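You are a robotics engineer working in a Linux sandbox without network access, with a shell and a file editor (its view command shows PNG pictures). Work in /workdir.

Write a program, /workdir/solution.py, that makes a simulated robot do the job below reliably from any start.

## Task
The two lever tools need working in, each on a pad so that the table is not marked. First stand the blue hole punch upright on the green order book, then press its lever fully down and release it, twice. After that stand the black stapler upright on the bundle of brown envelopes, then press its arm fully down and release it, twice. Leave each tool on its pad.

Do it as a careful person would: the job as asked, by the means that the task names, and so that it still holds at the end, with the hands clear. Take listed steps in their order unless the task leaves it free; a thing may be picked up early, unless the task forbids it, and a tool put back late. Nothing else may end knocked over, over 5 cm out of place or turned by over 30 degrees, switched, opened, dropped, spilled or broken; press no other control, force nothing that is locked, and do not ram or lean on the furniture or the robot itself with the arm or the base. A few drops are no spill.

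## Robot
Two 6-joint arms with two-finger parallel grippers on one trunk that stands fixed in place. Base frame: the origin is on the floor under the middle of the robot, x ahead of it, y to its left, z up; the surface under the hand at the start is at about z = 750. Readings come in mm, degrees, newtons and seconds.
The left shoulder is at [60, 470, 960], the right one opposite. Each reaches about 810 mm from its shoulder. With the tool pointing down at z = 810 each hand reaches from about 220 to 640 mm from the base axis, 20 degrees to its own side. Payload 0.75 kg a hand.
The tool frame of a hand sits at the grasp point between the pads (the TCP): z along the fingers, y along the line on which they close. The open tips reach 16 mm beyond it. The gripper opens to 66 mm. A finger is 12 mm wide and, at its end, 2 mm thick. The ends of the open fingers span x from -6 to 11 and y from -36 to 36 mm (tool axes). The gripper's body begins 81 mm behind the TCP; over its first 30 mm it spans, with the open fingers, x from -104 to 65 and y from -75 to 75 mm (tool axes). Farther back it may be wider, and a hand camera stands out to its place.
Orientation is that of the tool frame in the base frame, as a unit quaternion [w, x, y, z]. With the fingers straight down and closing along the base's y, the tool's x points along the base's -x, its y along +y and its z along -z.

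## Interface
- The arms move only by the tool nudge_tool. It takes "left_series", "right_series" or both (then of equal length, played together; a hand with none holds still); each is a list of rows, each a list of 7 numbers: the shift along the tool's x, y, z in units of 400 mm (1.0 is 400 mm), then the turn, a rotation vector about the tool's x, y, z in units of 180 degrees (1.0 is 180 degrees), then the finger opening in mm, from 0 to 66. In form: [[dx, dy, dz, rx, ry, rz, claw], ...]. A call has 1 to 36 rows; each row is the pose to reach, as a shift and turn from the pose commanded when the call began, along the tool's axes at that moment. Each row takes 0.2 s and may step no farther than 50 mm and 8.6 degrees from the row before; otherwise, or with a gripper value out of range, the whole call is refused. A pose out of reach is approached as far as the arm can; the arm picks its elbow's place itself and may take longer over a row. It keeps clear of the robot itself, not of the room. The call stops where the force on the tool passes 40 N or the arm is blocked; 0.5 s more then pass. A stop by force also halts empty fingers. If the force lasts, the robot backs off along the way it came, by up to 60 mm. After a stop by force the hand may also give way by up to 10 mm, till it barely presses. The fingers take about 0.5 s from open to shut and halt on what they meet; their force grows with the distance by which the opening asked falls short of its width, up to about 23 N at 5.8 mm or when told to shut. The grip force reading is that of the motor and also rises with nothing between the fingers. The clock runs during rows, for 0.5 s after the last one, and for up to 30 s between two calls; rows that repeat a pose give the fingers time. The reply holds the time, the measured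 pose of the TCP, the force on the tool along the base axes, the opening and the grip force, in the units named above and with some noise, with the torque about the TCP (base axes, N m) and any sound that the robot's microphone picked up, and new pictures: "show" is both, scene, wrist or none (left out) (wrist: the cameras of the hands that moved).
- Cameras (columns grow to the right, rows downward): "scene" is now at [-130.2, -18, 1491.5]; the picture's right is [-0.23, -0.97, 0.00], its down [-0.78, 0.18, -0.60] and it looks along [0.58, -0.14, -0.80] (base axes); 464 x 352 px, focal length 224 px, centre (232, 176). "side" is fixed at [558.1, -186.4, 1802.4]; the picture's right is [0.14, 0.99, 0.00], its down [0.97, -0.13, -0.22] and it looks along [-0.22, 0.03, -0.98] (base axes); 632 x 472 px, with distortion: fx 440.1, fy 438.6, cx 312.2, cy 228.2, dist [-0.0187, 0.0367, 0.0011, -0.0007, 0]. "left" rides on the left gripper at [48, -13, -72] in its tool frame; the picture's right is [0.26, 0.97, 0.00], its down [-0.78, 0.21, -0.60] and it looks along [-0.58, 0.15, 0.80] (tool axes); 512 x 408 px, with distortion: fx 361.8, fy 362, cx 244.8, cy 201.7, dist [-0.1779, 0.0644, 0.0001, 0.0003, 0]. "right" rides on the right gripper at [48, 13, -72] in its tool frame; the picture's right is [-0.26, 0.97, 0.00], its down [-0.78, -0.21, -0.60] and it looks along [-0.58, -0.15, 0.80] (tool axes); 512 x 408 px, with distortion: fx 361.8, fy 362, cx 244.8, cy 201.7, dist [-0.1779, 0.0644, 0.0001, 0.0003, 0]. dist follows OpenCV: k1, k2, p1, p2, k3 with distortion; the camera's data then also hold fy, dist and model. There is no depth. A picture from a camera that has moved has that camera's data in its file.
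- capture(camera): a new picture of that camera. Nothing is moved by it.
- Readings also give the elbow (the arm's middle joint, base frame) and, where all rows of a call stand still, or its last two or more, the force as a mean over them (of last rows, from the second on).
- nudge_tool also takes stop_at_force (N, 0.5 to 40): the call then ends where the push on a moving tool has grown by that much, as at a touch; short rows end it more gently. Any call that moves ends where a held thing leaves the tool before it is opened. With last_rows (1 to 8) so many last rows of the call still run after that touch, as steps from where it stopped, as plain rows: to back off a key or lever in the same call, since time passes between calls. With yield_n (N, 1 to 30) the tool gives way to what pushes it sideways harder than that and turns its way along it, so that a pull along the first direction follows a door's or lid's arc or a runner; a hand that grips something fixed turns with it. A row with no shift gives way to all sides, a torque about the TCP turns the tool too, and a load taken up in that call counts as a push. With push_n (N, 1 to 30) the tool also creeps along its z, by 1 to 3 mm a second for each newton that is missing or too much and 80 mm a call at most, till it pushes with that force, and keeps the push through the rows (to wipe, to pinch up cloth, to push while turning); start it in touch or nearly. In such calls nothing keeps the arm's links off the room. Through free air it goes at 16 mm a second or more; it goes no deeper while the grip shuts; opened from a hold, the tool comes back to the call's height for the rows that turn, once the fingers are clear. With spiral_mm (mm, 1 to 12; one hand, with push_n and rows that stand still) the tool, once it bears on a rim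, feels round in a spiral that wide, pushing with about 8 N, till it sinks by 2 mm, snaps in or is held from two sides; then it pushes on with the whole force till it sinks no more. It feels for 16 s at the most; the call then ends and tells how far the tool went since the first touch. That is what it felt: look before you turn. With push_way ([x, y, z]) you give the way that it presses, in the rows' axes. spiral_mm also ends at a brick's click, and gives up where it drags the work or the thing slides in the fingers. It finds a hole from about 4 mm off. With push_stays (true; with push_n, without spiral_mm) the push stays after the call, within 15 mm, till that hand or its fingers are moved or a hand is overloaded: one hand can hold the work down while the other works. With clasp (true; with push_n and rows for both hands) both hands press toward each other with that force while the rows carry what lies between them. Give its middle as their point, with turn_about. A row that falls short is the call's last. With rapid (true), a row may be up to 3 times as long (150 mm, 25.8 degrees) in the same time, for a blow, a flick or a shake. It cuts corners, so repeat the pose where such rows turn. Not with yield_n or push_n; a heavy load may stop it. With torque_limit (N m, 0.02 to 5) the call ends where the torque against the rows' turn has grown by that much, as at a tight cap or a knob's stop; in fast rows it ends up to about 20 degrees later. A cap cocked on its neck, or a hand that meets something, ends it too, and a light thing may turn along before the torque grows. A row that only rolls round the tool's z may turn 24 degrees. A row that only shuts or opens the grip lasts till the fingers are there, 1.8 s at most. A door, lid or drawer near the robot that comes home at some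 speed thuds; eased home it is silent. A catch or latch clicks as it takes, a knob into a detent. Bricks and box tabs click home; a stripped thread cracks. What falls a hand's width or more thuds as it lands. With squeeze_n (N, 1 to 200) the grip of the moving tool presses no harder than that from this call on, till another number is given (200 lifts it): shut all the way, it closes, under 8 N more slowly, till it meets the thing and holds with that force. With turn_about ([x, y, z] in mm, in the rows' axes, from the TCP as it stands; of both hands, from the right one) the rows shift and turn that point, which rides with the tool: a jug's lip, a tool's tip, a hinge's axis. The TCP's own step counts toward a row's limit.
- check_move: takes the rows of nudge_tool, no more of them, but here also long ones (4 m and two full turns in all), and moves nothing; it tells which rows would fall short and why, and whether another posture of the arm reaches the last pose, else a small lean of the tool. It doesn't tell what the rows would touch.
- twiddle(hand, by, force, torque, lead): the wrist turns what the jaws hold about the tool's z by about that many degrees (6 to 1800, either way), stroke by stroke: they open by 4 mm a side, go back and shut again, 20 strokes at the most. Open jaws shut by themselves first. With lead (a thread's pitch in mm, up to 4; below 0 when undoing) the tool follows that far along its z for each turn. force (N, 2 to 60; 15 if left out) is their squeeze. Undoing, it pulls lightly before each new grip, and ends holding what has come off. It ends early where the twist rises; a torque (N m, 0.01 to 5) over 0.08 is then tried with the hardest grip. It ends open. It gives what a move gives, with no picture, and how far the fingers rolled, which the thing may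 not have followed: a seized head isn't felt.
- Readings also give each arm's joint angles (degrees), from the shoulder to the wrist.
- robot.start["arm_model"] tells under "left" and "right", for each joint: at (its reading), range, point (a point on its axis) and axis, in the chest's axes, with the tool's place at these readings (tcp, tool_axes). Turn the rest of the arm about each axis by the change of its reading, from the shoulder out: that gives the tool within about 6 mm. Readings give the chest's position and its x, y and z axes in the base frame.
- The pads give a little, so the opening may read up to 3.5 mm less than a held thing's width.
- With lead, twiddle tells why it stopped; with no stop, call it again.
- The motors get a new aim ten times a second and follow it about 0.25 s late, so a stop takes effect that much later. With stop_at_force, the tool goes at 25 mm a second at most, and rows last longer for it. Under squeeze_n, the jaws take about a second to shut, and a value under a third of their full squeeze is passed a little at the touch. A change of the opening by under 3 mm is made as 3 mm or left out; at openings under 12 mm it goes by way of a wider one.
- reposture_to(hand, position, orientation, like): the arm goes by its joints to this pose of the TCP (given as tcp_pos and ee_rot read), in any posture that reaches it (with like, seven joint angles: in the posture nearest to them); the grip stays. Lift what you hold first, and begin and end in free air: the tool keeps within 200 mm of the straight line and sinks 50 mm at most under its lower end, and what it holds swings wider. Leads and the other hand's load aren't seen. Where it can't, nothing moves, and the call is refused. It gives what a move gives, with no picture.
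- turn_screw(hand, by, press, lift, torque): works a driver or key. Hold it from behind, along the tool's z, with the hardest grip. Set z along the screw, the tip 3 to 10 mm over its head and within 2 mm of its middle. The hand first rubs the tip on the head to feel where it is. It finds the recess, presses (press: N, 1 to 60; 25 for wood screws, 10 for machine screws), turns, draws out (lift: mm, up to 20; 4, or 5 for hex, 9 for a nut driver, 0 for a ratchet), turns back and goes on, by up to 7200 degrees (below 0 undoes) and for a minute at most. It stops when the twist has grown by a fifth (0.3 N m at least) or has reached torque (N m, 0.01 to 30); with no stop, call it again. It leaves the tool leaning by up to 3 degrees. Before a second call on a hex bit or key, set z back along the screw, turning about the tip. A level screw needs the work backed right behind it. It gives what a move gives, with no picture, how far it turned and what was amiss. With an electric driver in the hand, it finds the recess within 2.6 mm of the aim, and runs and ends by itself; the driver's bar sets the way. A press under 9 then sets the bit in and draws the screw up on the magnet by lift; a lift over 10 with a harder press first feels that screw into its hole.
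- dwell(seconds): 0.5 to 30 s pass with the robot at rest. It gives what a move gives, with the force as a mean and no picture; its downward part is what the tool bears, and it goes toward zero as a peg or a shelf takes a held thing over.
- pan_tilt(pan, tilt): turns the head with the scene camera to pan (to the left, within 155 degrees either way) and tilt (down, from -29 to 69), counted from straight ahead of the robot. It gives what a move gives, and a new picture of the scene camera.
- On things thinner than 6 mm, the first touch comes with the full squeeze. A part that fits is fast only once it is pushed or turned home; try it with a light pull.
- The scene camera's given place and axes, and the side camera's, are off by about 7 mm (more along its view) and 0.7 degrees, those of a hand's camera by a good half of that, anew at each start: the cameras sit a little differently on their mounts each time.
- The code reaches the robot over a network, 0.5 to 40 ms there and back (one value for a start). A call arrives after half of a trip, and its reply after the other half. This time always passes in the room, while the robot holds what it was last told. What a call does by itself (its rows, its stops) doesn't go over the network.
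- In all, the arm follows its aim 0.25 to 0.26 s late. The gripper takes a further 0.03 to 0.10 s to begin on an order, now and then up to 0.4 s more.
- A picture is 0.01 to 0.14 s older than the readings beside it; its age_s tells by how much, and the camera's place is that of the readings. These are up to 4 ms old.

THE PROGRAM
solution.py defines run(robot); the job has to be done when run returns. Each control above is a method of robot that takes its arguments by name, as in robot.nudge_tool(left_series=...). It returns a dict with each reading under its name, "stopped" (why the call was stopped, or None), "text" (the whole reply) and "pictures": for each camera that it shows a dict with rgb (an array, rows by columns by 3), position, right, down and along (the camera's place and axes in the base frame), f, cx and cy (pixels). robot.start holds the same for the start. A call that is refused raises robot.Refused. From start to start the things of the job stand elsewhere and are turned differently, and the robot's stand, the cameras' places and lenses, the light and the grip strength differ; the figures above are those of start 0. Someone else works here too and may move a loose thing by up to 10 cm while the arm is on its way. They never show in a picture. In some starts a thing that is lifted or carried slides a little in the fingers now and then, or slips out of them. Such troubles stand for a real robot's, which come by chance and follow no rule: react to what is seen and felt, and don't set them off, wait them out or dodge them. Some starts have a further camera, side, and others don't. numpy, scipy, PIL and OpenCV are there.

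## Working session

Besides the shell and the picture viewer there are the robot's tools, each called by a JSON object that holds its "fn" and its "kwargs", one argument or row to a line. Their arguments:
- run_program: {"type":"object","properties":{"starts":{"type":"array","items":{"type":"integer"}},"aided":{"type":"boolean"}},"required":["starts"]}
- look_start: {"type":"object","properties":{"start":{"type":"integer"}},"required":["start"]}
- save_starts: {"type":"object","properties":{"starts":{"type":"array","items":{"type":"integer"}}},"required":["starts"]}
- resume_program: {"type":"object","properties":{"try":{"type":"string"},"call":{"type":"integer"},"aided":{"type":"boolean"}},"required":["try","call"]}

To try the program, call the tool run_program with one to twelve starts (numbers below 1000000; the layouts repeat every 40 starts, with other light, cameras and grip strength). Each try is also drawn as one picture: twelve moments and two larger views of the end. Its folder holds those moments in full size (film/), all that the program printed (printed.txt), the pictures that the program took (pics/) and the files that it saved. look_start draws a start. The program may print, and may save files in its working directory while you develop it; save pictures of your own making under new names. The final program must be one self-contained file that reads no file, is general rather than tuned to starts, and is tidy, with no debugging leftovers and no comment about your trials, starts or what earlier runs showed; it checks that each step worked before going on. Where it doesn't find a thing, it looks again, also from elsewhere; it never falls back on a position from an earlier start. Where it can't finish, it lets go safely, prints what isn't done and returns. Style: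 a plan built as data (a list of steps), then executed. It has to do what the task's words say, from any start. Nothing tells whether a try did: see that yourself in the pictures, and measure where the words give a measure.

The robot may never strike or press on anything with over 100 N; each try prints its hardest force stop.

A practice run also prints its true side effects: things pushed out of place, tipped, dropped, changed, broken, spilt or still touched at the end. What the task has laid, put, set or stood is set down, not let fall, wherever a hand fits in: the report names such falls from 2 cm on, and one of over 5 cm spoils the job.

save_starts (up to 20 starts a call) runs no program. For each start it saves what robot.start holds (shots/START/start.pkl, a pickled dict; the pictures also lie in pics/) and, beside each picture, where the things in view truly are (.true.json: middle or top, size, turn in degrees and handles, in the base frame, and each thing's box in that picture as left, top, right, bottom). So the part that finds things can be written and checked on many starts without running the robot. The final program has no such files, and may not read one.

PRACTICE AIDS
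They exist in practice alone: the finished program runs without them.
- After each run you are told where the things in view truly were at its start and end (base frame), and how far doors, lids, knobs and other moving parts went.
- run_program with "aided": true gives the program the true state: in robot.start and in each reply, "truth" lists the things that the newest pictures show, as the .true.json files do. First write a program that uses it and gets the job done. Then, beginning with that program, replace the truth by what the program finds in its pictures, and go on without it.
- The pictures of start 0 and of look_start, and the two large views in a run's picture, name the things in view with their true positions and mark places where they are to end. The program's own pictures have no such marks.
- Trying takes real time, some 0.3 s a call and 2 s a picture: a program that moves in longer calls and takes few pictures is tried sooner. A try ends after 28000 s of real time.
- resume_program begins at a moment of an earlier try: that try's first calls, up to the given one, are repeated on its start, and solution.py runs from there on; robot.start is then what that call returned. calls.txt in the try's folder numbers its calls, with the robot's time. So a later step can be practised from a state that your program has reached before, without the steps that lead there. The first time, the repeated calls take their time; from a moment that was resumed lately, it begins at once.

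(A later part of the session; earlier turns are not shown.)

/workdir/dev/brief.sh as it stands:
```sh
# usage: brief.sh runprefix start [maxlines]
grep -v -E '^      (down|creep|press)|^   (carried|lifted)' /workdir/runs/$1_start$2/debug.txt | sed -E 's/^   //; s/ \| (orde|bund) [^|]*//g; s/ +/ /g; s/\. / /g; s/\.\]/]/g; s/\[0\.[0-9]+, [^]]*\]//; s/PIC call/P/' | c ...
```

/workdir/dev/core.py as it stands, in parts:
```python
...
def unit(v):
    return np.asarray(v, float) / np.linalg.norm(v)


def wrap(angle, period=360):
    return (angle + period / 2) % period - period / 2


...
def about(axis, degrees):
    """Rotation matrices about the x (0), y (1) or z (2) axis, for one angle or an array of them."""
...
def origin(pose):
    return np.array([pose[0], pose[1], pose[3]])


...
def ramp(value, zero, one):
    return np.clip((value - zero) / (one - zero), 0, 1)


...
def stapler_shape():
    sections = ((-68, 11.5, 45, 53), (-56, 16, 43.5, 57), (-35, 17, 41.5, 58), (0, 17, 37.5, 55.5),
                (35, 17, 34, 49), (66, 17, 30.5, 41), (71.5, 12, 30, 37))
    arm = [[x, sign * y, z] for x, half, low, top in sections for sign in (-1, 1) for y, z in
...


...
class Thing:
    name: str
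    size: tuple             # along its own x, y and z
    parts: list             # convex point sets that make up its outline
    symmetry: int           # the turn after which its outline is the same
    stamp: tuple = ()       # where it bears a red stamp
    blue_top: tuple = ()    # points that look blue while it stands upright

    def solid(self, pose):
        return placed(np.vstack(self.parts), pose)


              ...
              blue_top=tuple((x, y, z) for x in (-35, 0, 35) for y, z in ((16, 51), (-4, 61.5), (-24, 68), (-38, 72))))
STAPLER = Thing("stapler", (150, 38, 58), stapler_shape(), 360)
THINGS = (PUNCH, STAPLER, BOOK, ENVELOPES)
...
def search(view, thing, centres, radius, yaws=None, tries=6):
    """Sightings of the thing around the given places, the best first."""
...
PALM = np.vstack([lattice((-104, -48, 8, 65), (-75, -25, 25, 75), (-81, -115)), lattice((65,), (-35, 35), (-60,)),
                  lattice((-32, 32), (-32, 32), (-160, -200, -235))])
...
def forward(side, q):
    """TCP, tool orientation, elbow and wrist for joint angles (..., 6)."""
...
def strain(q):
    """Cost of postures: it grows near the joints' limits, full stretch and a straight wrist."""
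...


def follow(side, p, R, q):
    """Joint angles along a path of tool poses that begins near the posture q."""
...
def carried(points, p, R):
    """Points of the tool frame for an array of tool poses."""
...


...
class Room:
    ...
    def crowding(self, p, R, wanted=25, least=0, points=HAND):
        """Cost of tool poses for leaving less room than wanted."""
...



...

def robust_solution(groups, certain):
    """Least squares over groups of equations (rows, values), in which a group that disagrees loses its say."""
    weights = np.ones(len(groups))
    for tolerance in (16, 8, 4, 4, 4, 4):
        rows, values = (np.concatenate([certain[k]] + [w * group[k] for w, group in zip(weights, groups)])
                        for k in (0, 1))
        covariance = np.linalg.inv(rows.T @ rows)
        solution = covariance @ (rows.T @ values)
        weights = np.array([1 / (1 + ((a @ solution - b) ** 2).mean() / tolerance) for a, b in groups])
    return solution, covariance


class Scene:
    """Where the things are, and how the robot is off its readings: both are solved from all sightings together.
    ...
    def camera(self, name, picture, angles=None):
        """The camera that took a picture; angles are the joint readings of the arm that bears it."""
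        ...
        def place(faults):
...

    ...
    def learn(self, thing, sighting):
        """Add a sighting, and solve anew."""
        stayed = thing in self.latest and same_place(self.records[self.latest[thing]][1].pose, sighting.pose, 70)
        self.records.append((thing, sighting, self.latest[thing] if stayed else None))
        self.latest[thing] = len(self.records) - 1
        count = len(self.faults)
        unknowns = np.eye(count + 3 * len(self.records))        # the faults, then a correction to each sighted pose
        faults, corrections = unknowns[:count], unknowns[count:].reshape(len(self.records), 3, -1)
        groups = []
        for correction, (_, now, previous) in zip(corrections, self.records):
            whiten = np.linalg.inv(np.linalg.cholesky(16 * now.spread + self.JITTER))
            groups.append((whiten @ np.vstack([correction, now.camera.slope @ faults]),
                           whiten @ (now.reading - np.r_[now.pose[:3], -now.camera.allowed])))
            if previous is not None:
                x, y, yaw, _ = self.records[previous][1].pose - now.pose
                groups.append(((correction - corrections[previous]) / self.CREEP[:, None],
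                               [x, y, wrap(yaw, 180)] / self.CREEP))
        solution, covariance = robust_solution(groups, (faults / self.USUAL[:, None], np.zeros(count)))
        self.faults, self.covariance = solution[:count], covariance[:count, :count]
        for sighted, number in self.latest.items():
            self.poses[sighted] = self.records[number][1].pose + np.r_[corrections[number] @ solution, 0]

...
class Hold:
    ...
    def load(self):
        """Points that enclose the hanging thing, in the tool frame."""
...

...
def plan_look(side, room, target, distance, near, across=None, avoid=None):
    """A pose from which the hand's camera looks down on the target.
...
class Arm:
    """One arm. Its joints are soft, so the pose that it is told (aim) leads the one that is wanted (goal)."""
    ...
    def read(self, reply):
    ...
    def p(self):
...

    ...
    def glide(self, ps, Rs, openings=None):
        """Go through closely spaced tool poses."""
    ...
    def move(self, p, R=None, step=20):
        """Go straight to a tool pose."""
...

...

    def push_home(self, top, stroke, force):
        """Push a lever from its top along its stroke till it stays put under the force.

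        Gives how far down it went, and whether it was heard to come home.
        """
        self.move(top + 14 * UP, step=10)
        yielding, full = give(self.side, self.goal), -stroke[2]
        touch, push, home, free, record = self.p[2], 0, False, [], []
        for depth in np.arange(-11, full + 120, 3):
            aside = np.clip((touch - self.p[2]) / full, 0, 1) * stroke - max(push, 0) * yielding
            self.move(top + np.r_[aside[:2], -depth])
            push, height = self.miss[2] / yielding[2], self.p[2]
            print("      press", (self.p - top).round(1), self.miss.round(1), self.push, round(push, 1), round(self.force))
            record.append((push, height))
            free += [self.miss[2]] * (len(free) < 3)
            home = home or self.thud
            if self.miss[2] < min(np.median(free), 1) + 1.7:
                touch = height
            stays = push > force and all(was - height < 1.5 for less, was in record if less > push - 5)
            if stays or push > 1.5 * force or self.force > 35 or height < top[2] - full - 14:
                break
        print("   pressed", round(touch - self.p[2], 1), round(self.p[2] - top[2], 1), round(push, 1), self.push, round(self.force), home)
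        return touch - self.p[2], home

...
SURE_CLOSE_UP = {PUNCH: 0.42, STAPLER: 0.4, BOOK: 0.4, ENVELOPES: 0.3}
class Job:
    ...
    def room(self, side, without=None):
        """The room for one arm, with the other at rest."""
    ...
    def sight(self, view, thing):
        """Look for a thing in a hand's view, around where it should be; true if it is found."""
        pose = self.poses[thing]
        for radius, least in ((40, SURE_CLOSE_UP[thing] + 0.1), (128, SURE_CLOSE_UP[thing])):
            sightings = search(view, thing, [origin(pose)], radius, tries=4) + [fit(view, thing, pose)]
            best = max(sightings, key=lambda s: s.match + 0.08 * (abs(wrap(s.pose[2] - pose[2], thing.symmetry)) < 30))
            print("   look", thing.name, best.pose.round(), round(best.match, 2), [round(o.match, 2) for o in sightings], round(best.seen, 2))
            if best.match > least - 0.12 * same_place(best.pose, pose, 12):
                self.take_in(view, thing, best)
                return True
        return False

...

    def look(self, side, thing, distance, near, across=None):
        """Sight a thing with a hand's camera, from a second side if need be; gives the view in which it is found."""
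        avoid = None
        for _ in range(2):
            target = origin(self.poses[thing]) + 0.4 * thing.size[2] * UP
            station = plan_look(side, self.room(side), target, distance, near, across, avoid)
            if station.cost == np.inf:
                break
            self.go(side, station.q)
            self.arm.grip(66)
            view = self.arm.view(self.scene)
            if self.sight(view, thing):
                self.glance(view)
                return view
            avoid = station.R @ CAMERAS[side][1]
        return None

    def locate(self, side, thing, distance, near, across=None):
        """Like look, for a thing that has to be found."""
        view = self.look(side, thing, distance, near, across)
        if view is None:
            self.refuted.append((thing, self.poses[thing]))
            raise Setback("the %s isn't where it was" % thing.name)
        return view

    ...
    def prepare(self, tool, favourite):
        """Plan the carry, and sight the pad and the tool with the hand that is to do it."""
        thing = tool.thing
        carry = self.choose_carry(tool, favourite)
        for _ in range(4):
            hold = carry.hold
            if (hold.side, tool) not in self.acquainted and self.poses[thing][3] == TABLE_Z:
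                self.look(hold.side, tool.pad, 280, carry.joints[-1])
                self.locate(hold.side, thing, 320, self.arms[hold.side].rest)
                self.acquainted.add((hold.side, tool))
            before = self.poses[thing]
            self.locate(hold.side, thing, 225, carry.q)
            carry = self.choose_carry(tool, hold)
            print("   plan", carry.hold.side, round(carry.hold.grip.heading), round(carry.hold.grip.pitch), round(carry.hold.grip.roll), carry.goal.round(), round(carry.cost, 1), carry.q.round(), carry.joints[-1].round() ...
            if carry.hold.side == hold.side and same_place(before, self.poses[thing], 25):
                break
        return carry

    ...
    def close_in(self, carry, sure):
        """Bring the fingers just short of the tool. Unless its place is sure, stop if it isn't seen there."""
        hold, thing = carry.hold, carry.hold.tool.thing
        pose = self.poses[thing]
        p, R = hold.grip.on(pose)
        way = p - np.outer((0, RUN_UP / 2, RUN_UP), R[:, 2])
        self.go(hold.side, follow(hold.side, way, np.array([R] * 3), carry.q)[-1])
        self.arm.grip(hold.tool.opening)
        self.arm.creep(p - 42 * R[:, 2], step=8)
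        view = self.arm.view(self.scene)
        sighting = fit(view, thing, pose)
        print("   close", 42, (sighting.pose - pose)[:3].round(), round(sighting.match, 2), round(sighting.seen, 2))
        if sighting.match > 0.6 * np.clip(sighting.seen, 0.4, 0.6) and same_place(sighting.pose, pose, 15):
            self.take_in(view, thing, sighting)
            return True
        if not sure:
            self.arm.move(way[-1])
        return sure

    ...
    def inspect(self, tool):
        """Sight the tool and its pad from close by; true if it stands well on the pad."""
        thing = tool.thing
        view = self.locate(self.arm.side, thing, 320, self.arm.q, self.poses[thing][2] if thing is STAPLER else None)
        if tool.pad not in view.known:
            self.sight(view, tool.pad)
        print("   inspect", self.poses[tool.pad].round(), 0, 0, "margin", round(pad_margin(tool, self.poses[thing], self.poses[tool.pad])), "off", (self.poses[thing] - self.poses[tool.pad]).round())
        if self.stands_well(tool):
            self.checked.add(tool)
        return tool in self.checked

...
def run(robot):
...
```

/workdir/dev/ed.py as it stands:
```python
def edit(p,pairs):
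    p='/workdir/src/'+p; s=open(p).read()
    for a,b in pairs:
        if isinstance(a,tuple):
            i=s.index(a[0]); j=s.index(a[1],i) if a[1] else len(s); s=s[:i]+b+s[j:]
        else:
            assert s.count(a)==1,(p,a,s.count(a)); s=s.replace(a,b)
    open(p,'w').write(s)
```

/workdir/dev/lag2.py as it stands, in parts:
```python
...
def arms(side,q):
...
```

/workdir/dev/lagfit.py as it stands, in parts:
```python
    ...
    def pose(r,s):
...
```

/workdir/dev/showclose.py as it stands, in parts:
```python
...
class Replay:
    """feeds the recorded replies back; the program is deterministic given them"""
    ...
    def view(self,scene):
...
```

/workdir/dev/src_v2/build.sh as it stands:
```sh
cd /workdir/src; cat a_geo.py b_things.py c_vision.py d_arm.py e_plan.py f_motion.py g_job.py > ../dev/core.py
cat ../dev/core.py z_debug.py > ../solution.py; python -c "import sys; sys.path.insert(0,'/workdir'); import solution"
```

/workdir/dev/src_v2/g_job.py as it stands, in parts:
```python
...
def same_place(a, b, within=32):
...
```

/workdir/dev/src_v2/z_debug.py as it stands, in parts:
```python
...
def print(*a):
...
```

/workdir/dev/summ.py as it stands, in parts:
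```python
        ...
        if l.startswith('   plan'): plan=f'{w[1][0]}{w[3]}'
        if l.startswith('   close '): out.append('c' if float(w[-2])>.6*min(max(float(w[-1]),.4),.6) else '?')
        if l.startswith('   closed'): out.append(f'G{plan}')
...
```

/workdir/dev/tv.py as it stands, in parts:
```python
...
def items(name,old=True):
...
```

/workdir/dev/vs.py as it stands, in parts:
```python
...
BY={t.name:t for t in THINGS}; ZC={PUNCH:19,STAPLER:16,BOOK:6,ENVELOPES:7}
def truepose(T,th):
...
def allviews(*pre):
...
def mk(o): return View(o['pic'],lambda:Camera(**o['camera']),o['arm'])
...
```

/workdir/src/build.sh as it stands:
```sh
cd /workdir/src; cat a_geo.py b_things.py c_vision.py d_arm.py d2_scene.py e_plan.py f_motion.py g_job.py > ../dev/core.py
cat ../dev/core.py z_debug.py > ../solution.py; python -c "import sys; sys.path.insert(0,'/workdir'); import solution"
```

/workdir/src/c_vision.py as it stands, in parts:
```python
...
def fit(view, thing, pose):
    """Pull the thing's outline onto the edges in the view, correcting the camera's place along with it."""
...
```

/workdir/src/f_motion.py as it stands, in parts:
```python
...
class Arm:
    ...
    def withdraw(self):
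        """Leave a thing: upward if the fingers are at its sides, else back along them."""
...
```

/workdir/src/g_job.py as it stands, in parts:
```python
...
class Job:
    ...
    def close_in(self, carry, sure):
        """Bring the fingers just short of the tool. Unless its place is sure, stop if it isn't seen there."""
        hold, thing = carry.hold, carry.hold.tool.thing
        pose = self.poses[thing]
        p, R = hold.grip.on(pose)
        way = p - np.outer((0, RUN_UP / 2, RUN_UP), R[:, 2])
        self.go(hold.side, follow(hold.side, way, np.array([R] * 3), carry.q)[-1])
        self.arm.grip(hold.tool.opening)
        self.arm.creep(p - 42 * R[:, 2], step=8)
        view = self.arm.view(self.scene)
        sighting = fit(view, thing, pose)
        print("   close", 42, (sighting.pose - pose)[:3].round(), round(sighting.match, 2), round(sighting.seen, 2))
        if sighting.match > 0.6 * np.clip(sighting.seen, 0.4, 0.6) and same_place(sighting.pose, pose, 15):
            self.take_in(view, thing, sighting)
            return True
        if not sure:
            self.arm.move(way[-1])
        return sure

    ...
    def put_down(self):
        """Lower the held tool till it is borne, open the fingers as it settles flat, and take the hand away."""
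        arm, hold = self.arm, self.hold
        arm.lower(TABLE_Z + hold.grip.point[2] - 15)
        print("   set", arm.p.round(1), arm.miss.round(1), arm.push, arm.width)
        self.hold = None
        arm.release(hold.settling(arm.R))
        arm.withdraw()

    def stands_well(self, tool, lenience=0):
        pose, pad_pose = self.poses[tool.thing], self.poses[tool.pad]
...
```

```bash
cd /workdir/dev; python summ.py 014 015; sh brief.sh 015 33 | grep -n -i -A40 "done: press the hole punch a second"
```

```text
014_9 ? ? Gr17 [m13 4,4] P20/-16/19/22 P21/-16/18/26 | c Gl90 c Gr47 [m31 -1,5] P15/-12/13/24 P15/-12/13/25 cpu 42
014_15 c Gr24 [m15 6,-6] P20/-16/19/28 P20/-16/19/28 | c Gl90 [m33 -2,1] P11/-15/13/21 P15/-16/12/22 cpu 27
014_19 ? ? Gl24 [m17 10,-4] P21/-14/19/19 P20/-14/19/18 | c Gl90 [m29 5,4] P12/-11/14/23 P13/-11/14/25 cpu 30
014_26 c Gr54 [m-5 8,16] c Gr24 [m12 1,3] P18/-20/19/30 P19/-20/18/28 | c Gl90 [m32 4,0] P13/-10/13/23 P12/-10/13/23 cpu 31
014_27 c Gr24 [m11 7,7] P18/-20/20/30 P19/-20/20/30 | c Gl90 c Gl40 [m17 4,-0] P17/-13/13/19 P16/-12/12/15 cpu 40
014_28 c Gr17 [m13 0,4] P19/-16/20/30 P20/-16/20/30 | c Gl75 [m31 -2,-4] P12/-15/14/25 P14/-14/12/23 cpu 27
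015_17 c Gl33 [m-1 13,-7] P21/-13/18/24 P20/-13/18/25 | c Gl90 [m35 -2,0] P13/-10/15/25 P10/-11/15/26 cpu 32
015_29 c Gr44 [m-1 20,15] c Gr17 [m22 -0,1] P20/-19/20/29 P20/-19/20/29 | ? ? Gl40 [m32 3,-3] P12/-10/12/16 P14/-10/12/15 cpu 30
015_30 c Gr54 [m5 18,-2] P20/-15/18/26 P19/-14/18/24 | c Gl65 [m35 -1,-0] P9/-12/13/24 P15/-13/13/25 cpu 27
015_31 c Gr44 [m16 5,-1] P20/-13/18/23 P20/-13/18/23 | ? ? Gl55 [m29 -8,-2] P15/-12/12/19 P11/-13/14/20 cpu 27
015_32 c Gr44 [m16 0,13] P20/-17/19/27 P19/-17/19/26 | c Gl65 [m29 2,7] P15/-12/13/25 P11/-12/13/25 cpu 27
015_33 ? ? Gr24 [m11 0,-6] P18/-13/19/27 P19/-12/19/27 | ? c Gl47 !!stopped in row 4 (left!! ? ? Gl55 !!stopped in row 3 (left!! c Gl40 [m33 2,-2] P16/-16/12/22 P16/-15/12/22 cpu 48
015_34 c Gr44 [m8 -11,6] P18/-17/20/30 P20/-17/20/32 | ? ? Gl47 [m18 -3,5] P13/-14/13/24 P16/-14/13/16 cpu 27
015_35 c Gr24 [m12 4,7] P18/-11/18/25 P19/-11/20/28 | c Gl65 [m31 -3,-4] P15/-12/14/25 P14/-12/12/24 cpu 26
015_36 c Gr33 [m3 18,-4] P20/-18/18/25 P22/-19/18/26 | c Gl40 [m28 6,-6] P12/-14/12/15 P15/-14/13/15 cpu 27
015_37 c Gr64 !!the fingers missed the!! ? ? Gr33 [m10 4,-4] P21/-18/20/30 P16/-18/20/30 | c Gl40 [m-10 5,-3] ? c Gl32 [m-1 1,0] P16/-11/12/14 P16/-11/12/13 cpu 47
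015_38 ? !!the fingers met someth!! !!the hole punch isn't w!! c Gr33 [m12 -15,11] P19/-16/18/29 P19/-16/18/30 | c Gl75 [m35 0,-0] P8/-13/12/25 P12/-13/14/28 cpu 142
015_39 c Gr24 [m0 11,8] P19/-17/18/27 P20/-16/18/25 | c Gl47 [m28 2,1] P10/-12/13/16 P17/-12/13/17 cpu 26
44:done: press the hole punch a second time
45-P 119 ['left'] hole 609,-204,782 -115 t0| stap 395,189,766 -86 t0
46-look bundle of envelopes [596 87 113 750] 0.58  0.91
47-glance stapler [384 234 -85 750] 0.08 0.15
48-P 122 ['left'] hole 609,-204,782 -115 t0| stap 395,189,766 -86 t0
49-look stapler [399 190 -86 750] 0.85  1.0
50-glance bundle of envelopes [588 86 114 750] 0.33 0.39
51-P 125 ['left'] hole 609,-204,782 -115 t0| stap 395,189,766 -86 t0
52-look stapler [395 193 92 750] 0.63  1.0
53-plan left 180 47 0 [590 89 112 764] 0.7 [-23 29 119 -78 39 130] [-28 50 65 -45 39 69] z [20 20 33 40 40 40]
54-P 133 ['left'] hole 609,-204,782 -115 t0| stap 395,189,766 -86 t0
55-close 42 [-2 43 2] 0.03 0.15
56-P 138 ['left'] hole 609,-204,782 -115 t0| stap 395,189,766 -86 t0
57-look stapler [386 192 -86 750] 0.56  0.76
58-plan left 0 47 180 [595 87 300 764] 1.2 [-24 29 119 -79 38 -49] [ -30 50 66 -40 32 -121] z [20 20 33 40 40 40]
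59-P 145 ['left'] hole 609,-204,782 -115 t0| stap 395,189,766 -86 t0
60-close 42 [ 3 -1 1] 0.62 0.89
61-closed 34.9 [0.4 0.1 0.7]
62-!! call 156 nudge_tool 188.4 [] stopped in row 4 (left hand): the held thing left the tool; the commanded pose is now the measured one
63-setback (stand the stapler on the envelopes): stopped in row 4 (left hand): the held thing left the tool; the commanded pose is now the measured one
64-P 160 194.7 ['scene'] hole 609,-204,782 -115 t0| stap 396,189,766 -87 t0
65-survey hole punch [ 624 -203 -117 750] 0.77 1.0
66-survey stapler [397 192 -87 750] 0.84 1.0
67-survey order book [ 605 -196 65 750] 0.7 0.92
68-survey bundle of envelopes [591 85 112 750] 0.58 1.0
69-P 165 ['left'] hole 609,-204,782 -115 t0| stap 396,189,766 -87 t0
70-look stapler [395 192 -86 750] 0.56  0.8
71-plan left 0 55 0 [594 85 308 764] 0.6 [-27 27 117 -63 34 113] [-32 51 60 -18 37 31] z [20 20 40 40 40 40]
72-P 172 ['left'] hole 609,-204,782 -115 t0| stap 396,189,766 -87 t0
73-close 42 [ 0 2 -2] 0.2 0.52
74-P 177 ['left'] hole 609,-204,782 -115 t0| stap 396,189,766 -87 t0
75-look stapler [395 192 -86 750] 0.58  0.79
76-plan left 0 55 0 [594 85 308 764] 0.6 [-27 27 117 -63 34 113] [-32 51 60 -18 37 31] z [20 20 40 40 40 40]
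77-P 184 ['left'] hole 609,-204,782 -115 t0| stap 396,189,766 -87 t0
78-close 42 [-0 1 -2] 0.22 0.55
79-closed 34.8 [0.8 0.1 0.3]
80-!! call 195 nudge_tool 239.2 [] stopped in row 3 (left hand): the held thing left the tool; the commanded pose is now the measured one
81-setback (stand the stapler on the envelopes): stopped in row 3 (left hand): the held thing left the tool; the commanded pose is now the measured one
82-P 199 245.5 ['scene'] hole 609,-204,782 -115 t0| stap 398,192,766 -86 t0
83-survey hole punch [ 624 -203 -116 750] 0.75 1.0
84-survey stapler [399 195 -86 750] 0.81 1.0
```

```bash
cd /workdir/dev; python - <<'E'
import pickle,numpy as np
np.set_printoptions(suppress=True,linewidth=200,precision=1)
L=pickle.load(open('/workdir/runs/015_start33/log.pkl','rb'))
for i in (154,155,156,157,158,194,195,196):
    n,kw,r=L[i]
    print(i,n)
    for k,v in kw.items():
        if k.endswith('series'): print(np.array(v)*[400,400,400,180,180,180,1])
    print({k:r[k] for k in r if k.startswith('left') and 'joint' not in k and 'elbow' not in k}, r['stopped'], r.get('clock'))
E
grep -l "left the tool" /workdir/runs/*/debug.txt | tr '\n' ' '; ls /workdir/runs | wc -l; ls /workdir/runs/015_start33
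```

```text
154 nudge_tool
[[-0.1  0.   4.5  0.   0.  -0.  66. ]
 [-0.1  0.   4.5  0.   0.  -0.  66. ]]
{'left_tcp_pos': [397.2, 187.5, 798.6], 'left_ee_rot': [0.253, 0.68, -0.63, 0.277], 'left_force': [-10.7, 6.1, 5.9], 'left_ft_torque': [-0.15, 0.18, -0.22], 'left_gripper_width': 66.0, 'left_grasp_force': 0.0} None 185.1
155 nudge_tool
[[-0.  0.  0. -0. -0. -0.  0.]
 [-0.  0.  0. -0. -0. -0.  0.]
 [-0.  0.  0. -0. -0. -0.  0.]
 [-0.  0.  0. -0. -0. -0.  0.]]
{'left_tcp_pos': [397.7, 187.1, 798.8], 'left_ee_rot': [0.253, 0.679, -0.63, 0.278], 'left_force': [-10.4, 5.4, 6.6], 'left_mean force': [-11.02, 5.93, 6.92], 'left_ft_torque': [0.23, -0.06, 0.23], 'left_gripper_width': 34.9, 'left_grasp_force': 31.9} None 186.6
156 nudge_tool
[[ 19.8  -2.3 -16.5   0.6   1.3   1.5   0. ]
 [ 23.4  -1.3 -21.6   0.3   1.3   1.7   0. ]
 [ 27.9  -1.2 -26.9   0.2   1.2   1.9   0. ]
 [ 27.9  -1.2 -26.9   0.2   1.2   1.9   0. ]]
{'left_tcp_pos': [395.5, 186.9, 822.2], 'left_ee_rot': [0.258, 0.672, -0.637, 0.275], 'left_force': [1.2, -0.3, -0.9], 'left_ft_torque': [-0.04, 0.09, -0.06], 'left_gripper_width': 0.0, 'left_grasp_force': 25.5} stopped in row 4 (left hand): the held thing left the tool; the commanded pose is now the measured one 188.4
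157 nudge_tool
[[ 13.2  -3.3 -10.5   0.7   0.7   0.9   0. ]
 [ 26.4  -6.6 -21.    1.5   1.5   1.7   0. ]
 [ 35.1  -6.  -30.5   1.4   1.4   1.7   0. ]
 [ 43.8  -5.3 -40.1   1.4   1.3   1.7   0. ]
 [ 52.5  -4.7 -49.6   1.4   1.3   1.7   0. ]
 [ 61.2  -4.  -59.2   1.3   1.2   1.7   0. ]
 [ 61.2  -4.  -59.2   1.3   1.2   1.7   0. ]]
{'left_tcp_pos': [394.5, 186.9, 893.5], 'left_ee_rot': [0.256, 0.668, -0.64, 0.281], 'left_force': [-0.8, -0.9, -8.8], 'left_ft_torque': [0.1, -0.23, 0.28], 'left_gripper_width': 0.0, 'left_grasp_force': 24.6} None 190.4
158 reposture_to
{'left_tcp_pos': [192.7, 468.2, 1026.4], 'left_ee_rot': [0.186, 0.005, 0.982, -0.002], 'left_force': [8.1, -0.4, 7.2], 'left_ft_torque': [-0.11, -0.31, 0.02], 'left_gripper_width': 0.0, 'left_grasp_force': 25.2} None 192.5
194 nudge_tool
[[ 0. -0.  0.  0.  0. -0.  0.]
 [ 0. -0.  0.  0.  0. -0.  0.]
 [ 0. -0.  0.  0.  0. -0.  0.]
 [ 0. -0.  0.  0.  0. -0.  0.]]
{'left_tcp_pos': [397.2, 187.7, 798.0], 'left_ee_rot': [0.224, 0.654, 0.691, -0.211], 'left_force': [-7.6, 5.4, 7.3], 'left_mean force': [-8.45, 5.9, 6.94], 'left_ft_torque': [0.03, 0.25, -0.19], 'left_gripper_width': 34.8, 'left_grasp_force': 31.8} None 237.2
195 nudge_tool
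[[-20.3   3.7 -22.   -1.1  -1.3   1.2   0. ]
 [-25.9   3.3 -30.3  -1.1  -1.2   1.2   0. ]
 [-25.9   3.3 -30.3  -1.1  -1.2   1.2   0. ]]
{'left_tcp_pos': [398.6, 187.2, 825.4], 'left_ee_rot': [0.229, 0.655, 0.689, -0.211], 'left_force': [1.4, 0.2, -0.7], 'left_ft_torque': [0.01, -0.01, 0.02], 'left_gripper_width': 0.0, 'left_grasp_force': 23.9} stopped in row 3 (left hand): the held thing left the tool; the commanded pose is now the measured one 239.2
196 nudge_tool
[[-12.1   3.  -12.1  -0.8  -0.7   0.8   0. ]
 [-24.2   5.9 -24.2  -1.7  -1.5   1.6   0. ]
 [-31.5   5.4 -34.9  -1.6  -1.4   1.5   0. ]
 [-38.7   4.8 -45.6  -1.6  -1.3   1.5   0. ]
 [-46.    4.3 -56.3  -1.6  -1.3   1.5   0. ]
 [-53.3   3.8 -67.1  -1.6  -1.2   1.5   0. ]
 [-53.3   3.8 -67.1  -1.6  -1.2   1.5   0. ]]
{'left_tcp_pos': [398.9, 185.9, 897.2], 'left_ee_rot': [0.237, 0.657, 0.684, -0.211], 'left_force': [-1.2, -0.2, -11.6], 'left_ft_torque': [-0.06, -0.27, 0.23], 'left_gripper_width': 0.0, 'left_grasp_force': 24.5} None 241.1
/workdir/runs/008_start10/debug.txt /workdir/runs/012_start17/debug.txt /workdir/runs/015_start33/debug.txt 86
calls.txt
debug.txt
film
film.png
log.pkl
pics
printed.txt
solution.py
views.pkl
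```

```bash
cd /workdir/dev; cat > t14.py <<'E'
from vs import *
import multiprocessing as mp
def one(o):
    cv2.setNumThreads(1)
    th=BY[o['thing']]
    if th.name not in o['truth']: return None
    v=mk(o); tp=truepose(o['truth'],th); p=o['poses'][th.name].copy()
    if math.dist(p[:2],tp[:2])>30: return None
    if abs(wrap(p[2]-tp[2]))>90: p[2]+=180
    a=fit(v,th,p); b=fit(v,th,a.pose+[0,0,180,0])
    line=unit(origin(p)-v.camera.eye)
    return o['run'],o['i'],th.name,round(a.match,2),round(b.match,2),round(abs(line@about(2,p[2])[:,1]),2),round(math.dist(origin(p),v.camera.eye))
if __name__=='__main__':
    V=[o for o in allviews('014','015') if o['caller']=='look' and o['thing'] in('stapler','hole punch')]
    with mp.Pool(2) as P: R=[r for r in P.map(one,V) if r]
    for name in ('stapler','hole punch'):
        r=sorted((x for x in R if x[2]==name),key=lambda x:x[3]-x[4])
        print(name,len(r),np.percentile([x[3]-x[4] for x in r],[5,25,50,75]).round(2)*100)
        for x in r[:10]: print('  ',x)
E
time python t14.py
```

```text
stapler 103 [ 4.  9. 17. 28.]
   ('015_start33', 125, 'stapler', np.float64(0.48), np.float64(0.63), np.float64(0.0), 246)
   ('015_start33', 205, 'stapler', np.float64(0.55), np.float64(0.61), np.float64(0.01), 246)
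   ('015_start36', 124, 'stapler', np.float64(0.8), np.float64(0.79), np.float64(0.02), 339)
   ('014_start26', 149, 'stapler', np.float64(0.75), np.float64(0.73), np.float64(0.02), 343)
   ('015_start30', 161, 'stapler', np.float64(0.69), np.float64(0.66), np.float64(0.04), 227)
   ('014_start15', 123, 'stapler', np.float64(0.71), np.float64(0.67), np.float64(0.05), 248)
   ('015_start30', 184, 'stapler', np.float64(0.67), np.float64(0.63), np.float64(0.04), 229)
   ('015_start34', 115, 'stapler', np.float64(0.65), np.float64(0.61), np.float64(0.01), 337)
   ('014_start15', 165, 'stapler', np.float64(0.66), np.float64(0.61), np.float64(0.02), 230)
   ('014_start15', 187, 'stapler', np.float64(0.63), np.float64(0.58), np.float64(0.02), 233)
hole punch 102 [31. 39. 44. 52.]
   ('015_start38', 76, 'hole punch', np.float64(0.03), np.float64(0.1), np.float64(0.5), 251)
   ('015_start38', 79, 'hole punch', np.float64(0.33), np.float64(0.34), np.float64(0.02), 251)
   ('015_start36', 52, 'hole punch', np.float64(0.36), np.float64(0.25), np.float64(0.59), 346)
   ('015_start32', 15, 'hole punch', np.float64(0.49), np.float64(0.27), np.float64(0.38), 248)
   ('014_start9', 68, 'hole punch', np.float64(0.66), np.float64(0.38), np.float64(0.4), 238)
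   ('014_start15', 13, 'hole punch', np.float64(0.76), np.float64(0.45), np.float64(0.11), 347)
   ('014_start15', 87, 'hole punch', np.float64(0.82), np.float64(0.49), np.float64(0.45), 237)
   ('015_start37', 17, 'hole punch', np.float64(0.6), np.float64(0.27), np.float64(0.07), 256)
   ('014_start15', 59, 'hole punch', np.float64(0.82), np.float64(0.47), np.float64(0.46), 235)
   ('014_start19', 70, 'hole punch', np.float64(0.71), np.float64(0.36), np.float64(0.0), 347)
real	0m14.452s
user	0m22.233s
sys	0m2.561s
```

```bash
cd /workdir/dev; sh brief.sh 015 37 | grep -v -E "^(P |glance)" | head -80
```

```text
survey hole punch [ 279 -194 -163 750] 0.82 0.86
survey stapler [375 -23 161 750] 0.73 1.0
survey order book [ 611 -259 104 750] 0.9 1.0
survey bundle of envelopes [591 20 72 750] 0.61 1.0
done: find the tools and the pads
look order book [ 594 -228 107 750] 0.94  0.77
look hole punch [ 276 -180 -163 750] 0.74  1.0
look hole punch [ 273 -182 -163 750] 0.6  0.91
plan right 90 64 90 [ 599 -250 284 763] 2.2 [ 66 31 98 -18 72 -122] [ 27 36 117 -164 50 -97] z [13 13 13 13 29 29 29 29 29]
close 42 [-1 5 -0] 0.32 0.44
closed 0.0 [ 0.5 -0.9 -0.2]
setback (stand the hole punch on the order book): the fingers missed the hole punch
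survey hole punch [ 299 -261 -163 750] 0.8 1.0
survey stapler [371 -15 -17 750] 0.79 1.0
survey order book [ 605 -251 104 750] 0.88 1.0
survey bundle of envelopes [583 27 72 750] 0.62 1.0
look hole punch [ 289 -260 -163 750] 0.67  0.94
plan right 69 33 85 [ 598 -251 284 763] 1.3 [ 59 46 86 -23 101 -115] [ 39 40 108 -124 56 -121] z [13 13 13 24 28 29 29 29]
close 42 [ 0 -1 -1] 0.34 0.62
look hole punch [ 291 -260 -163 750] 0.68  0.97
plan right 69 33 85 [ 598 -252 284 763] 1.3 [ 59 46 86 -23 101 -115] [ 38 40 109 -124 56 -121] z [13 13 13 24 28 29 29 29]
close 42 [4 4 0] 0.27 0.61
closed 15.2 [ 1.1 -2.8 2.6]
pad [ 1 -0 -1 0] 0.68 0.68 0.46
pad [ 72 -48 16 0] -0.0 0.0 0.25
set [ 564.3 -247.8 827.7] [ 2.2 -1.7 7.7] 10.6 9.0
look hole punch [ 603 -255 -79 763] 0.73  0.93
inspect [ 597 -252 104 750] 0 0 margin 10 off [ 4 -4 -183 13]
done: stand the hole punch on the order book
look hole punch [ 607 -255 -78 763] 0.69  0.79
!! call 114 nudge_tool 151.6 ['heard: thud'] 
pressed 21.0 -18.2 19.7 28.6 30 True
done: press the hole punch a first time
look hole punch [ 606 -256 -79 763] 0.74  0.78
!! call 140 nudge_tool 178.8 ['heard: thud'] 
pressed 15.6 -17.9 19.8 26.6 30 True
done: press the hole punch a second time
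look bundle of envelopes [586 36 68 750] 0.44  0.77
look stapler [375 -19 161 750] 0.59  1.0
look stapler [369 -11 161 750] 0.84  0.86
plan left 180 40 0 [585 31 117 764] 6.4 [ -69 44 91 -101 -37 65] [ -33 53 63 127 -29 -110] z [20 20 20 40 40 40]
close 42 [-7 8 2] 0.51 0.42
closed 33.6 [ 2 -0.7 1.7]
pad [-2 -5 1 0] 0.59 0.59 0.74
pad [-0 -6 -1 0] 0.48 0.48 0.51
set [586.3 32.8 807.2] [ 2.5 -0.5 7.2] 6.6 33.2
look stapler [593 27 116 764] 0.79  1.0
inspect [586 31 71 750] 0 0 margin -10 off [ 5 -3 44 14]
look stapler [591 27 116 764] 0.77  0.96
plan left 180 32 0 [586 30 109 764] 5.6 [-32 56 66 -83 27 101] [-30 55 64 -75 35 96] z [40 40]
close 42 [0 1 1] 0.24 0.43
look stapler [591 27 116 764] 0.78  1.0
plan left 180 32 0 [587 29 108 764] 5.7 [-32 57 66 -83 27 101] [-30 55 63 -74 36 95] z [40 40]
close 42 [1 1 1] 0.25 0.4
closed 35.2 [ 1.8 -1.4 2.9]
pad [-3 -2 -1 0] 0.49 0.49 0.49
set [586.9 35.8 810.1] [ 2.3 -0.8 7.1] 7.1 35.2
look stapler [588 30 108 764] 0.8  1.0
inspect [587 29 71 750] 0 0 margin -1 off [ 1 0 37 14]
done: stand the stapler on the envelopes
look stapler [589 31 108 764] 0.51  0.81
!! call 267 nudge_tool 333.9 ['heard: thud'] 
pressed 15.9 -10.6 12.3 14.3 14 True
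done: press the stapler a first time
look stapler [588 31 107 764] 0.5  0.79
!! call 295 nudge_tool 363.6 ['heard: thud'] 
pressed 16.0 -10.6 12.1 11.2 13 True
done: press the stapler a second time
survey hole punch [ 627 -264 -77 750] 0.65 1.0
survey stapler [594 33 108 750] 0.8 1.0
survey order book [ 607 -253 104 750] 0.82 0.83
survey bundle of envelopes [583 27 73 750] 0.57 0.81
done: see that each tool is left on its pad
cpu 47
```

View /workdir/runs/015_start37/film.png

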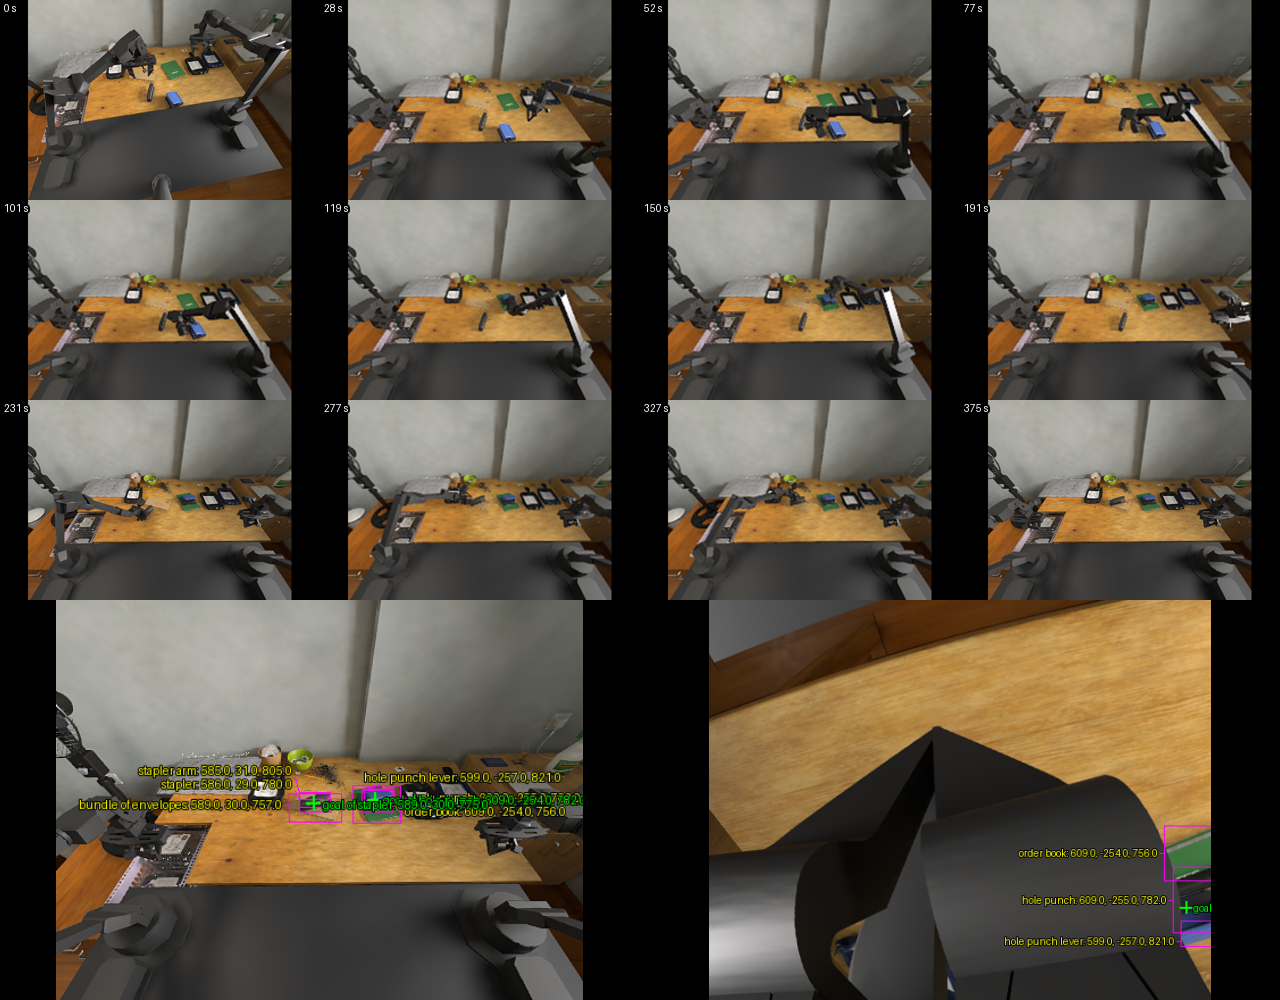

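```bash
cd /workdir/dev; cp -r ../src src_v3; python - <<'E'
from ed import edit
edit('d2_scene.py',[
(("def robust_solution","    for tolerance"),'''def robust_solution(groups, weights, certain):
    """Least squares over weighted groups of equations (rows, values), in which a group that disagrees loses its say."""
'''),
("        groups = []\n","        groups, weights = [], []\n"),
("""-now.camera.allowed])))
""","""-now.camera.allowed])))
            weights.append(1)
"""),
(("                groups.append(((correction - corrections","        self.faults, self.covariance = solution"),
'''                gap = [x, y, wrap(yaw, 180)] / self.CREEP
                groups.append(((correction - corrections[previous]) / self.CREEP[:, None], gap))
                weights.append(1 / max(1, np.linalg.norm(gap)))     # a wide gap may mean that the thing was moved
        solution, covariance = robust_solution(groups, weights, (faults / self.USUAL[:, None], np.zeros(count)))
'''),
])
edit('b_things.py',[
("    blue_top: tuple = ()    # points that look blue while it stands upright\n",
 "    blue_top: tuple = ()    # points that look blue while it stands upright\n    slender: bool = False   # its two ends look alike in a view along it\n"),
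('stapler_shape(), 360)','stapler_shape(), 360, slender=True)'),
])
edit('f_motion.py',[
(("    def push_home","        \"\"\"Push a lever"),'''    def back_off(self, room):
        """Draw the fingers straight back, as far as the room and the reach allow, from a thing in an unknown place."""
        p, R, _, _ = forward(self.side, self.goal)
        way = p - np.outer(np.arange(15, 121, 15), R[:, 2])
        turned = np.broadcast_to(R, (len(way), 3, 3))
        joints = follow(self.side, way, turned, self.goal)
        free = strain(joints) + room.crowding(way, turned, 25, 8, PALM) < np.inf
        free &= np.abs(np.diff(joints, axis=0, prepend=[self.goal])).max(1) < 25
        count = max(2, np.cumprod(free).sum())
        self.glide(way[:count], turned[:count])

    def push_home(self, top, stroke, force):
'''),
])
edit('g_job.py',[
(("        pose = self.poses[thing]\n        for radius, least","            print(\"   look\""),'''        pose = self.poses[thing]
        crosswise = abs(unit(origin(pose) - view.camera.eye) @ about(2, pose[2])[:, 1])
        loyalty = 0.08 + 0.2 * thing.slender * ramp(crosswise, 0.25, 0.05)      # to the way that it was seen to face
        for radius, least in ((40, SURE_CLOSE_UP[thing] + 0.1), (128, SURE_CLOSE_UP[thing])):
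            sightings = search(view, thing, [origin(pose)], radius, tries=4) + [fit(view, thing, pose)]
            best = max(sightings, key=lambda s: s.match + loyalty * (abs(wrap(s.pose[2] - pose[2], thing.symmetry)) < 30))
'''),
("    def look(self, side, thing, distance, near, across=None):","    def look(self, side, thing, distance, near, across=False):"),
("            station = plan_look(side, self.room(side), target, distance, near, across, avoid)\n",
 "            length = self.poses[thing][2] if across and thing.slender else None\n            station = plan_look(side, self.room(side), target, distance, near, length, avoid)\n"),
("    def locate(self, side, thing, distance, near, across=None):","    def locate(self, side, thing, distance, near, across=False):"),
("self.locate(hold.side, thing, 320, self.arms[hold.side].rest)","self.locate(hold.side, thing, 320, self.arms[hold.side].rest, across=True)"),
("self.arm.q, self.poses[thing][2] if thing is STAPLER else None)","self.arm.q, across=True)"),
("            self.arm.move(way[-1])\n        return sure","            self.arm.back_off(self.room(hold.side, without=thing))\n        return sure"),
])
E
sh ../src/build.sh; cat > t15.py <<'E'
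import sys; sys.path.insert(0,'/workdir/dev')
import core, pickle
from core import *
from showclose import Replay
np.set_printoptions(suppress=True,linewidth=200,precision=1)
L=pickle.load(open('/workdir/runs/015_start38/log.pkl','rb')); rb=Replay(L[:28])
core.print=lambda *a:None
l0=Scene.learn
def learn(s,t,x):
    l0(s,t,x); print(rb.i,t.name,x.pose,s.poses[t])
Scene.learn=learn
Arm.back_off=lambda s,r: s.move(s.target)
try: run(rb)
except (StopIteration,RuntimeError): pass
E
python t15.py
```

```text
5 hole punch [ 265.3 -150.4    8.5  750. ] [ 264.9 -150.3    8.5  750. ]
5 stapler [ 312.1   29.3 -126.6  750. ] [ 312.6   29.4 -126.6  750. ]
5 order book [ 504.9 -113.1   88.7  750. ] [ 506.2 -112.7   88.7  750. ]
5 bundle of envelopes [516.3 126.3 163.3 750. ] [516.1 126.8 163.2 750. ]
9 order book [ 508.3 -107.6   91.5  750. ] [ 509.9 -109.7   91.   750. ]
12 hole punch [ 269.  -145.5    9.3  750. ] [ 266.  -147.9    9.   750. ]
12 order book [ 503.3 -107.3   90.7  750. ] [ 510.6 -111.5   90.2  750. ]
15 hole punch [ 271.4 -145.7    8.7  750. ] [ 272.2 -145.9    8.   750. ]
27 hole punch [ 306.3 -199.1   -2.2  750. ] [ 305.8 -200.1   -2.4  750. ]
```

```bash
cd /workdir/dev; python - <<'E'
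from ed import edit
edit('f_motion.py',[
(("    def back_off","    def push_home"),'''    def back_off(self, room):
        """Draw the fingers well back, as far as room and reach allow, lest they hook a thing that has been moved."""
        p, R, _, _ = forward(self.side, self.goal)
        way = p - np.outer(np.arange(15, 91, 15), R[:, 2])
        turned = np.broadcast_to(R, (len(way), 3, 3))
        joints = follow(self.side, way, turned, self.goal)
        clearance = room.clearance(carried(PALM, way, turned))
        free = (clearance >= min(8, room.clearance(carried(PALM, p, R)))) & (strain(joints) < np.inf)
        count = np.cumprod(free & (np.abs(np.diff(joints, axis=0, prepend=[self.goal])).max(1) < 25)).sum()
        if count:
            self.glide(way[:count], turned[:count])

'''),
])
edit('g_job.py',[
("            self.arm.back_off(self.room(hold.side, without=thing))\n","            self.arm.move(way[-1])\n            self.arm.back_off(self.room(hold.side))\n"),
("                    arm.withdraw()\n                return","                    arm.withdraw()\n                    arm.back_off(self.room(arm.side))\n                return"),
])
E
sh ../src/build.sh
cat > t16.py <<'E'
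from vs import *
import multiprocessing as mp
def one(o):
    cv2.setNumThreads(1)
    th=BY[o['thing']]
    v=mk(o); p=o['poses'][th.name].copy()
    tp=truepose(o['truth'],th) if th.name in o['truth'] else p*np.nan
    a=fit(v,th,p)
    rng=np.random.default_rng(o['i']); wrong=[]
    for k in range(6):
        d=rng.uniform(25,80); an=rng.uniform(0,6.28)
        q=p+[d*math.cos(an),d*math.sin(an),rng.normal()*8,0]
        b=fit(v,th,q); wrong.append((b.match,b.seen,math.dist(b.pose[:2],q[:2]),abs(wrap(b.pose[2]-q[2]))))
    return o['run'],o['i'],th.name,a.match,a.seen,math.dist(a.pose[:2],p[:2]),abs(wrap(a.pose[2]-p[2])),math.dist(tp[:2],p[:2]),wrong
if __name__=='__main__':
    V=[o for o in allviews('014','015') if o['caller']=='close_in']
    with mp.Pool(2) as P: R=[r for r in P.map(one,V) if r]
    for r in sorted(R,key=lambda r:r[3]/np.clip(r[4],.4,.6))[:26]: print(r[:3],np.round(r[3:5],2)*100,np.round(r[5:8]))
    W=np.array([w for r in R if r[7]<20 for w in r[8]])
    W=W[(W[:,2]<15)&(W[:,3]<15)]
    print(len(W),len(R)*6,np.sort(W[:,0]/np.clip(W[:,1],.4,.6))[::-1][:20]*100)
E
python t16.py
```

```text
('015_start38', 22, 'hole punch') [-0. 66.] [25. 33. 70.]
('015_start33', 133, 'stapler') [ 3. 15.] [43.  2.  2.]
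('015_start31', 142, 'stapler') [ 5. 36.] [2. 0. 5.]
('015_start31', 130, 'stapler') [ 5. 39.] [3. 0. 6.]
('014_start9', 34, 'hole punch') [17. 47.] [ 6. 20. 11.]
('014_start9', 22, 'hole punch') [18. 48.] [ 8. 22. 11.]
('015_start34', 137, 'stapler') [22. 67.] [21.  1.  8.]
('015_start33', 172, 'stapler') [20. 52.] [2. 2. 3.]
('015_start34', 125, 'stapler') [23. 67.] [21.  1.  8.]
('015_start33', 184, 'stapler') [22. 55.] [1. 2. 3.]
('015_start37', 62, 'hole punch') [27. 61.] [6. 0. 8.]
('014_start19', 27, 'hole punch') [29. 62.] [2. 0. 7.]
('014_start19', 39, 'hole punch') [29. 61.] [2. 0. 8.]
('015_start29', 161, 'stapler') [20. 41.] [3. 0. 3.]
('015_start29', 173, 'stapler') [20. 40.] [3. 0. 4.]
('015_start37', 207, 'stapler') [24. 43.] [1. 1. 1.]
('015_start33', 34, 'hole punch') [32. 57.] [4. 2. 7.]
('015_start37', 50, 'hole punch') [34. 62.] [1. 1. 7.]
('015_start33', 22, 'hole punch') [32. 56.] [4. 2. 7.]
('015_start37', 219, 'stapler') [25. 40.] [1. 1. 1.]
('015_start39', 130, 'stapler') [32. 47.] [3. 0. 3.]
('015_start39', 25, 'hole punch') [41. 58.] [7. 0. 2.]
('015_start37', 24, 'hole punch') [32. 44.] [5. 0. 4.]
('015_start17', 20, 'hole punch') [37. 50.] [1. 1. 3.]
('015_start29', 63, 'hole punch') [46. 67.] [12.  2.  2.]
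('014_start27', 163, 'stapler') [37. 45.] [2. 0. 1.]
79 330 [39.8 30.7 30.1 27.4 21.5 19.1 15.  13.  11.9 10.9 10.8 10.2  9.8  9.6  9.3  7.8  6.4  6.3  5.4  5. ]
```

```bash
cd /workdir/dev; python - <<'E'
from ed import edit
edit('g_job.py',[
("        if sighting.match > 0.6 * np.clip(sighting.seen, 0.4, 0.6) and same_place(sighting.pose, pose, 15):\n",
 "        least = (0.37 if same_place(sighting.pose, pose, 7) else 0.6) * np.clip(sighting.seen, 0.4, 0.6)\n        if sighting.match > least and same_place(sighting.pose, pose, 15):\n"),
])
s=open('summ.py').read()
s=s.replace("out.append('c' if float(w[-2])>.6*min(max(float(w[-1]),.4),.6) else '?')","out.append('c' if float(w[-2])>.6*min(max(float(w[-1]),.4),.6) else '?' if float(w[-2])<.37*min(max(float(w[-1]),.4),.6) else '~')")
open('summ.py','w').write(s)
E
sh ../src/build.sh
```

```text
(no output)
```

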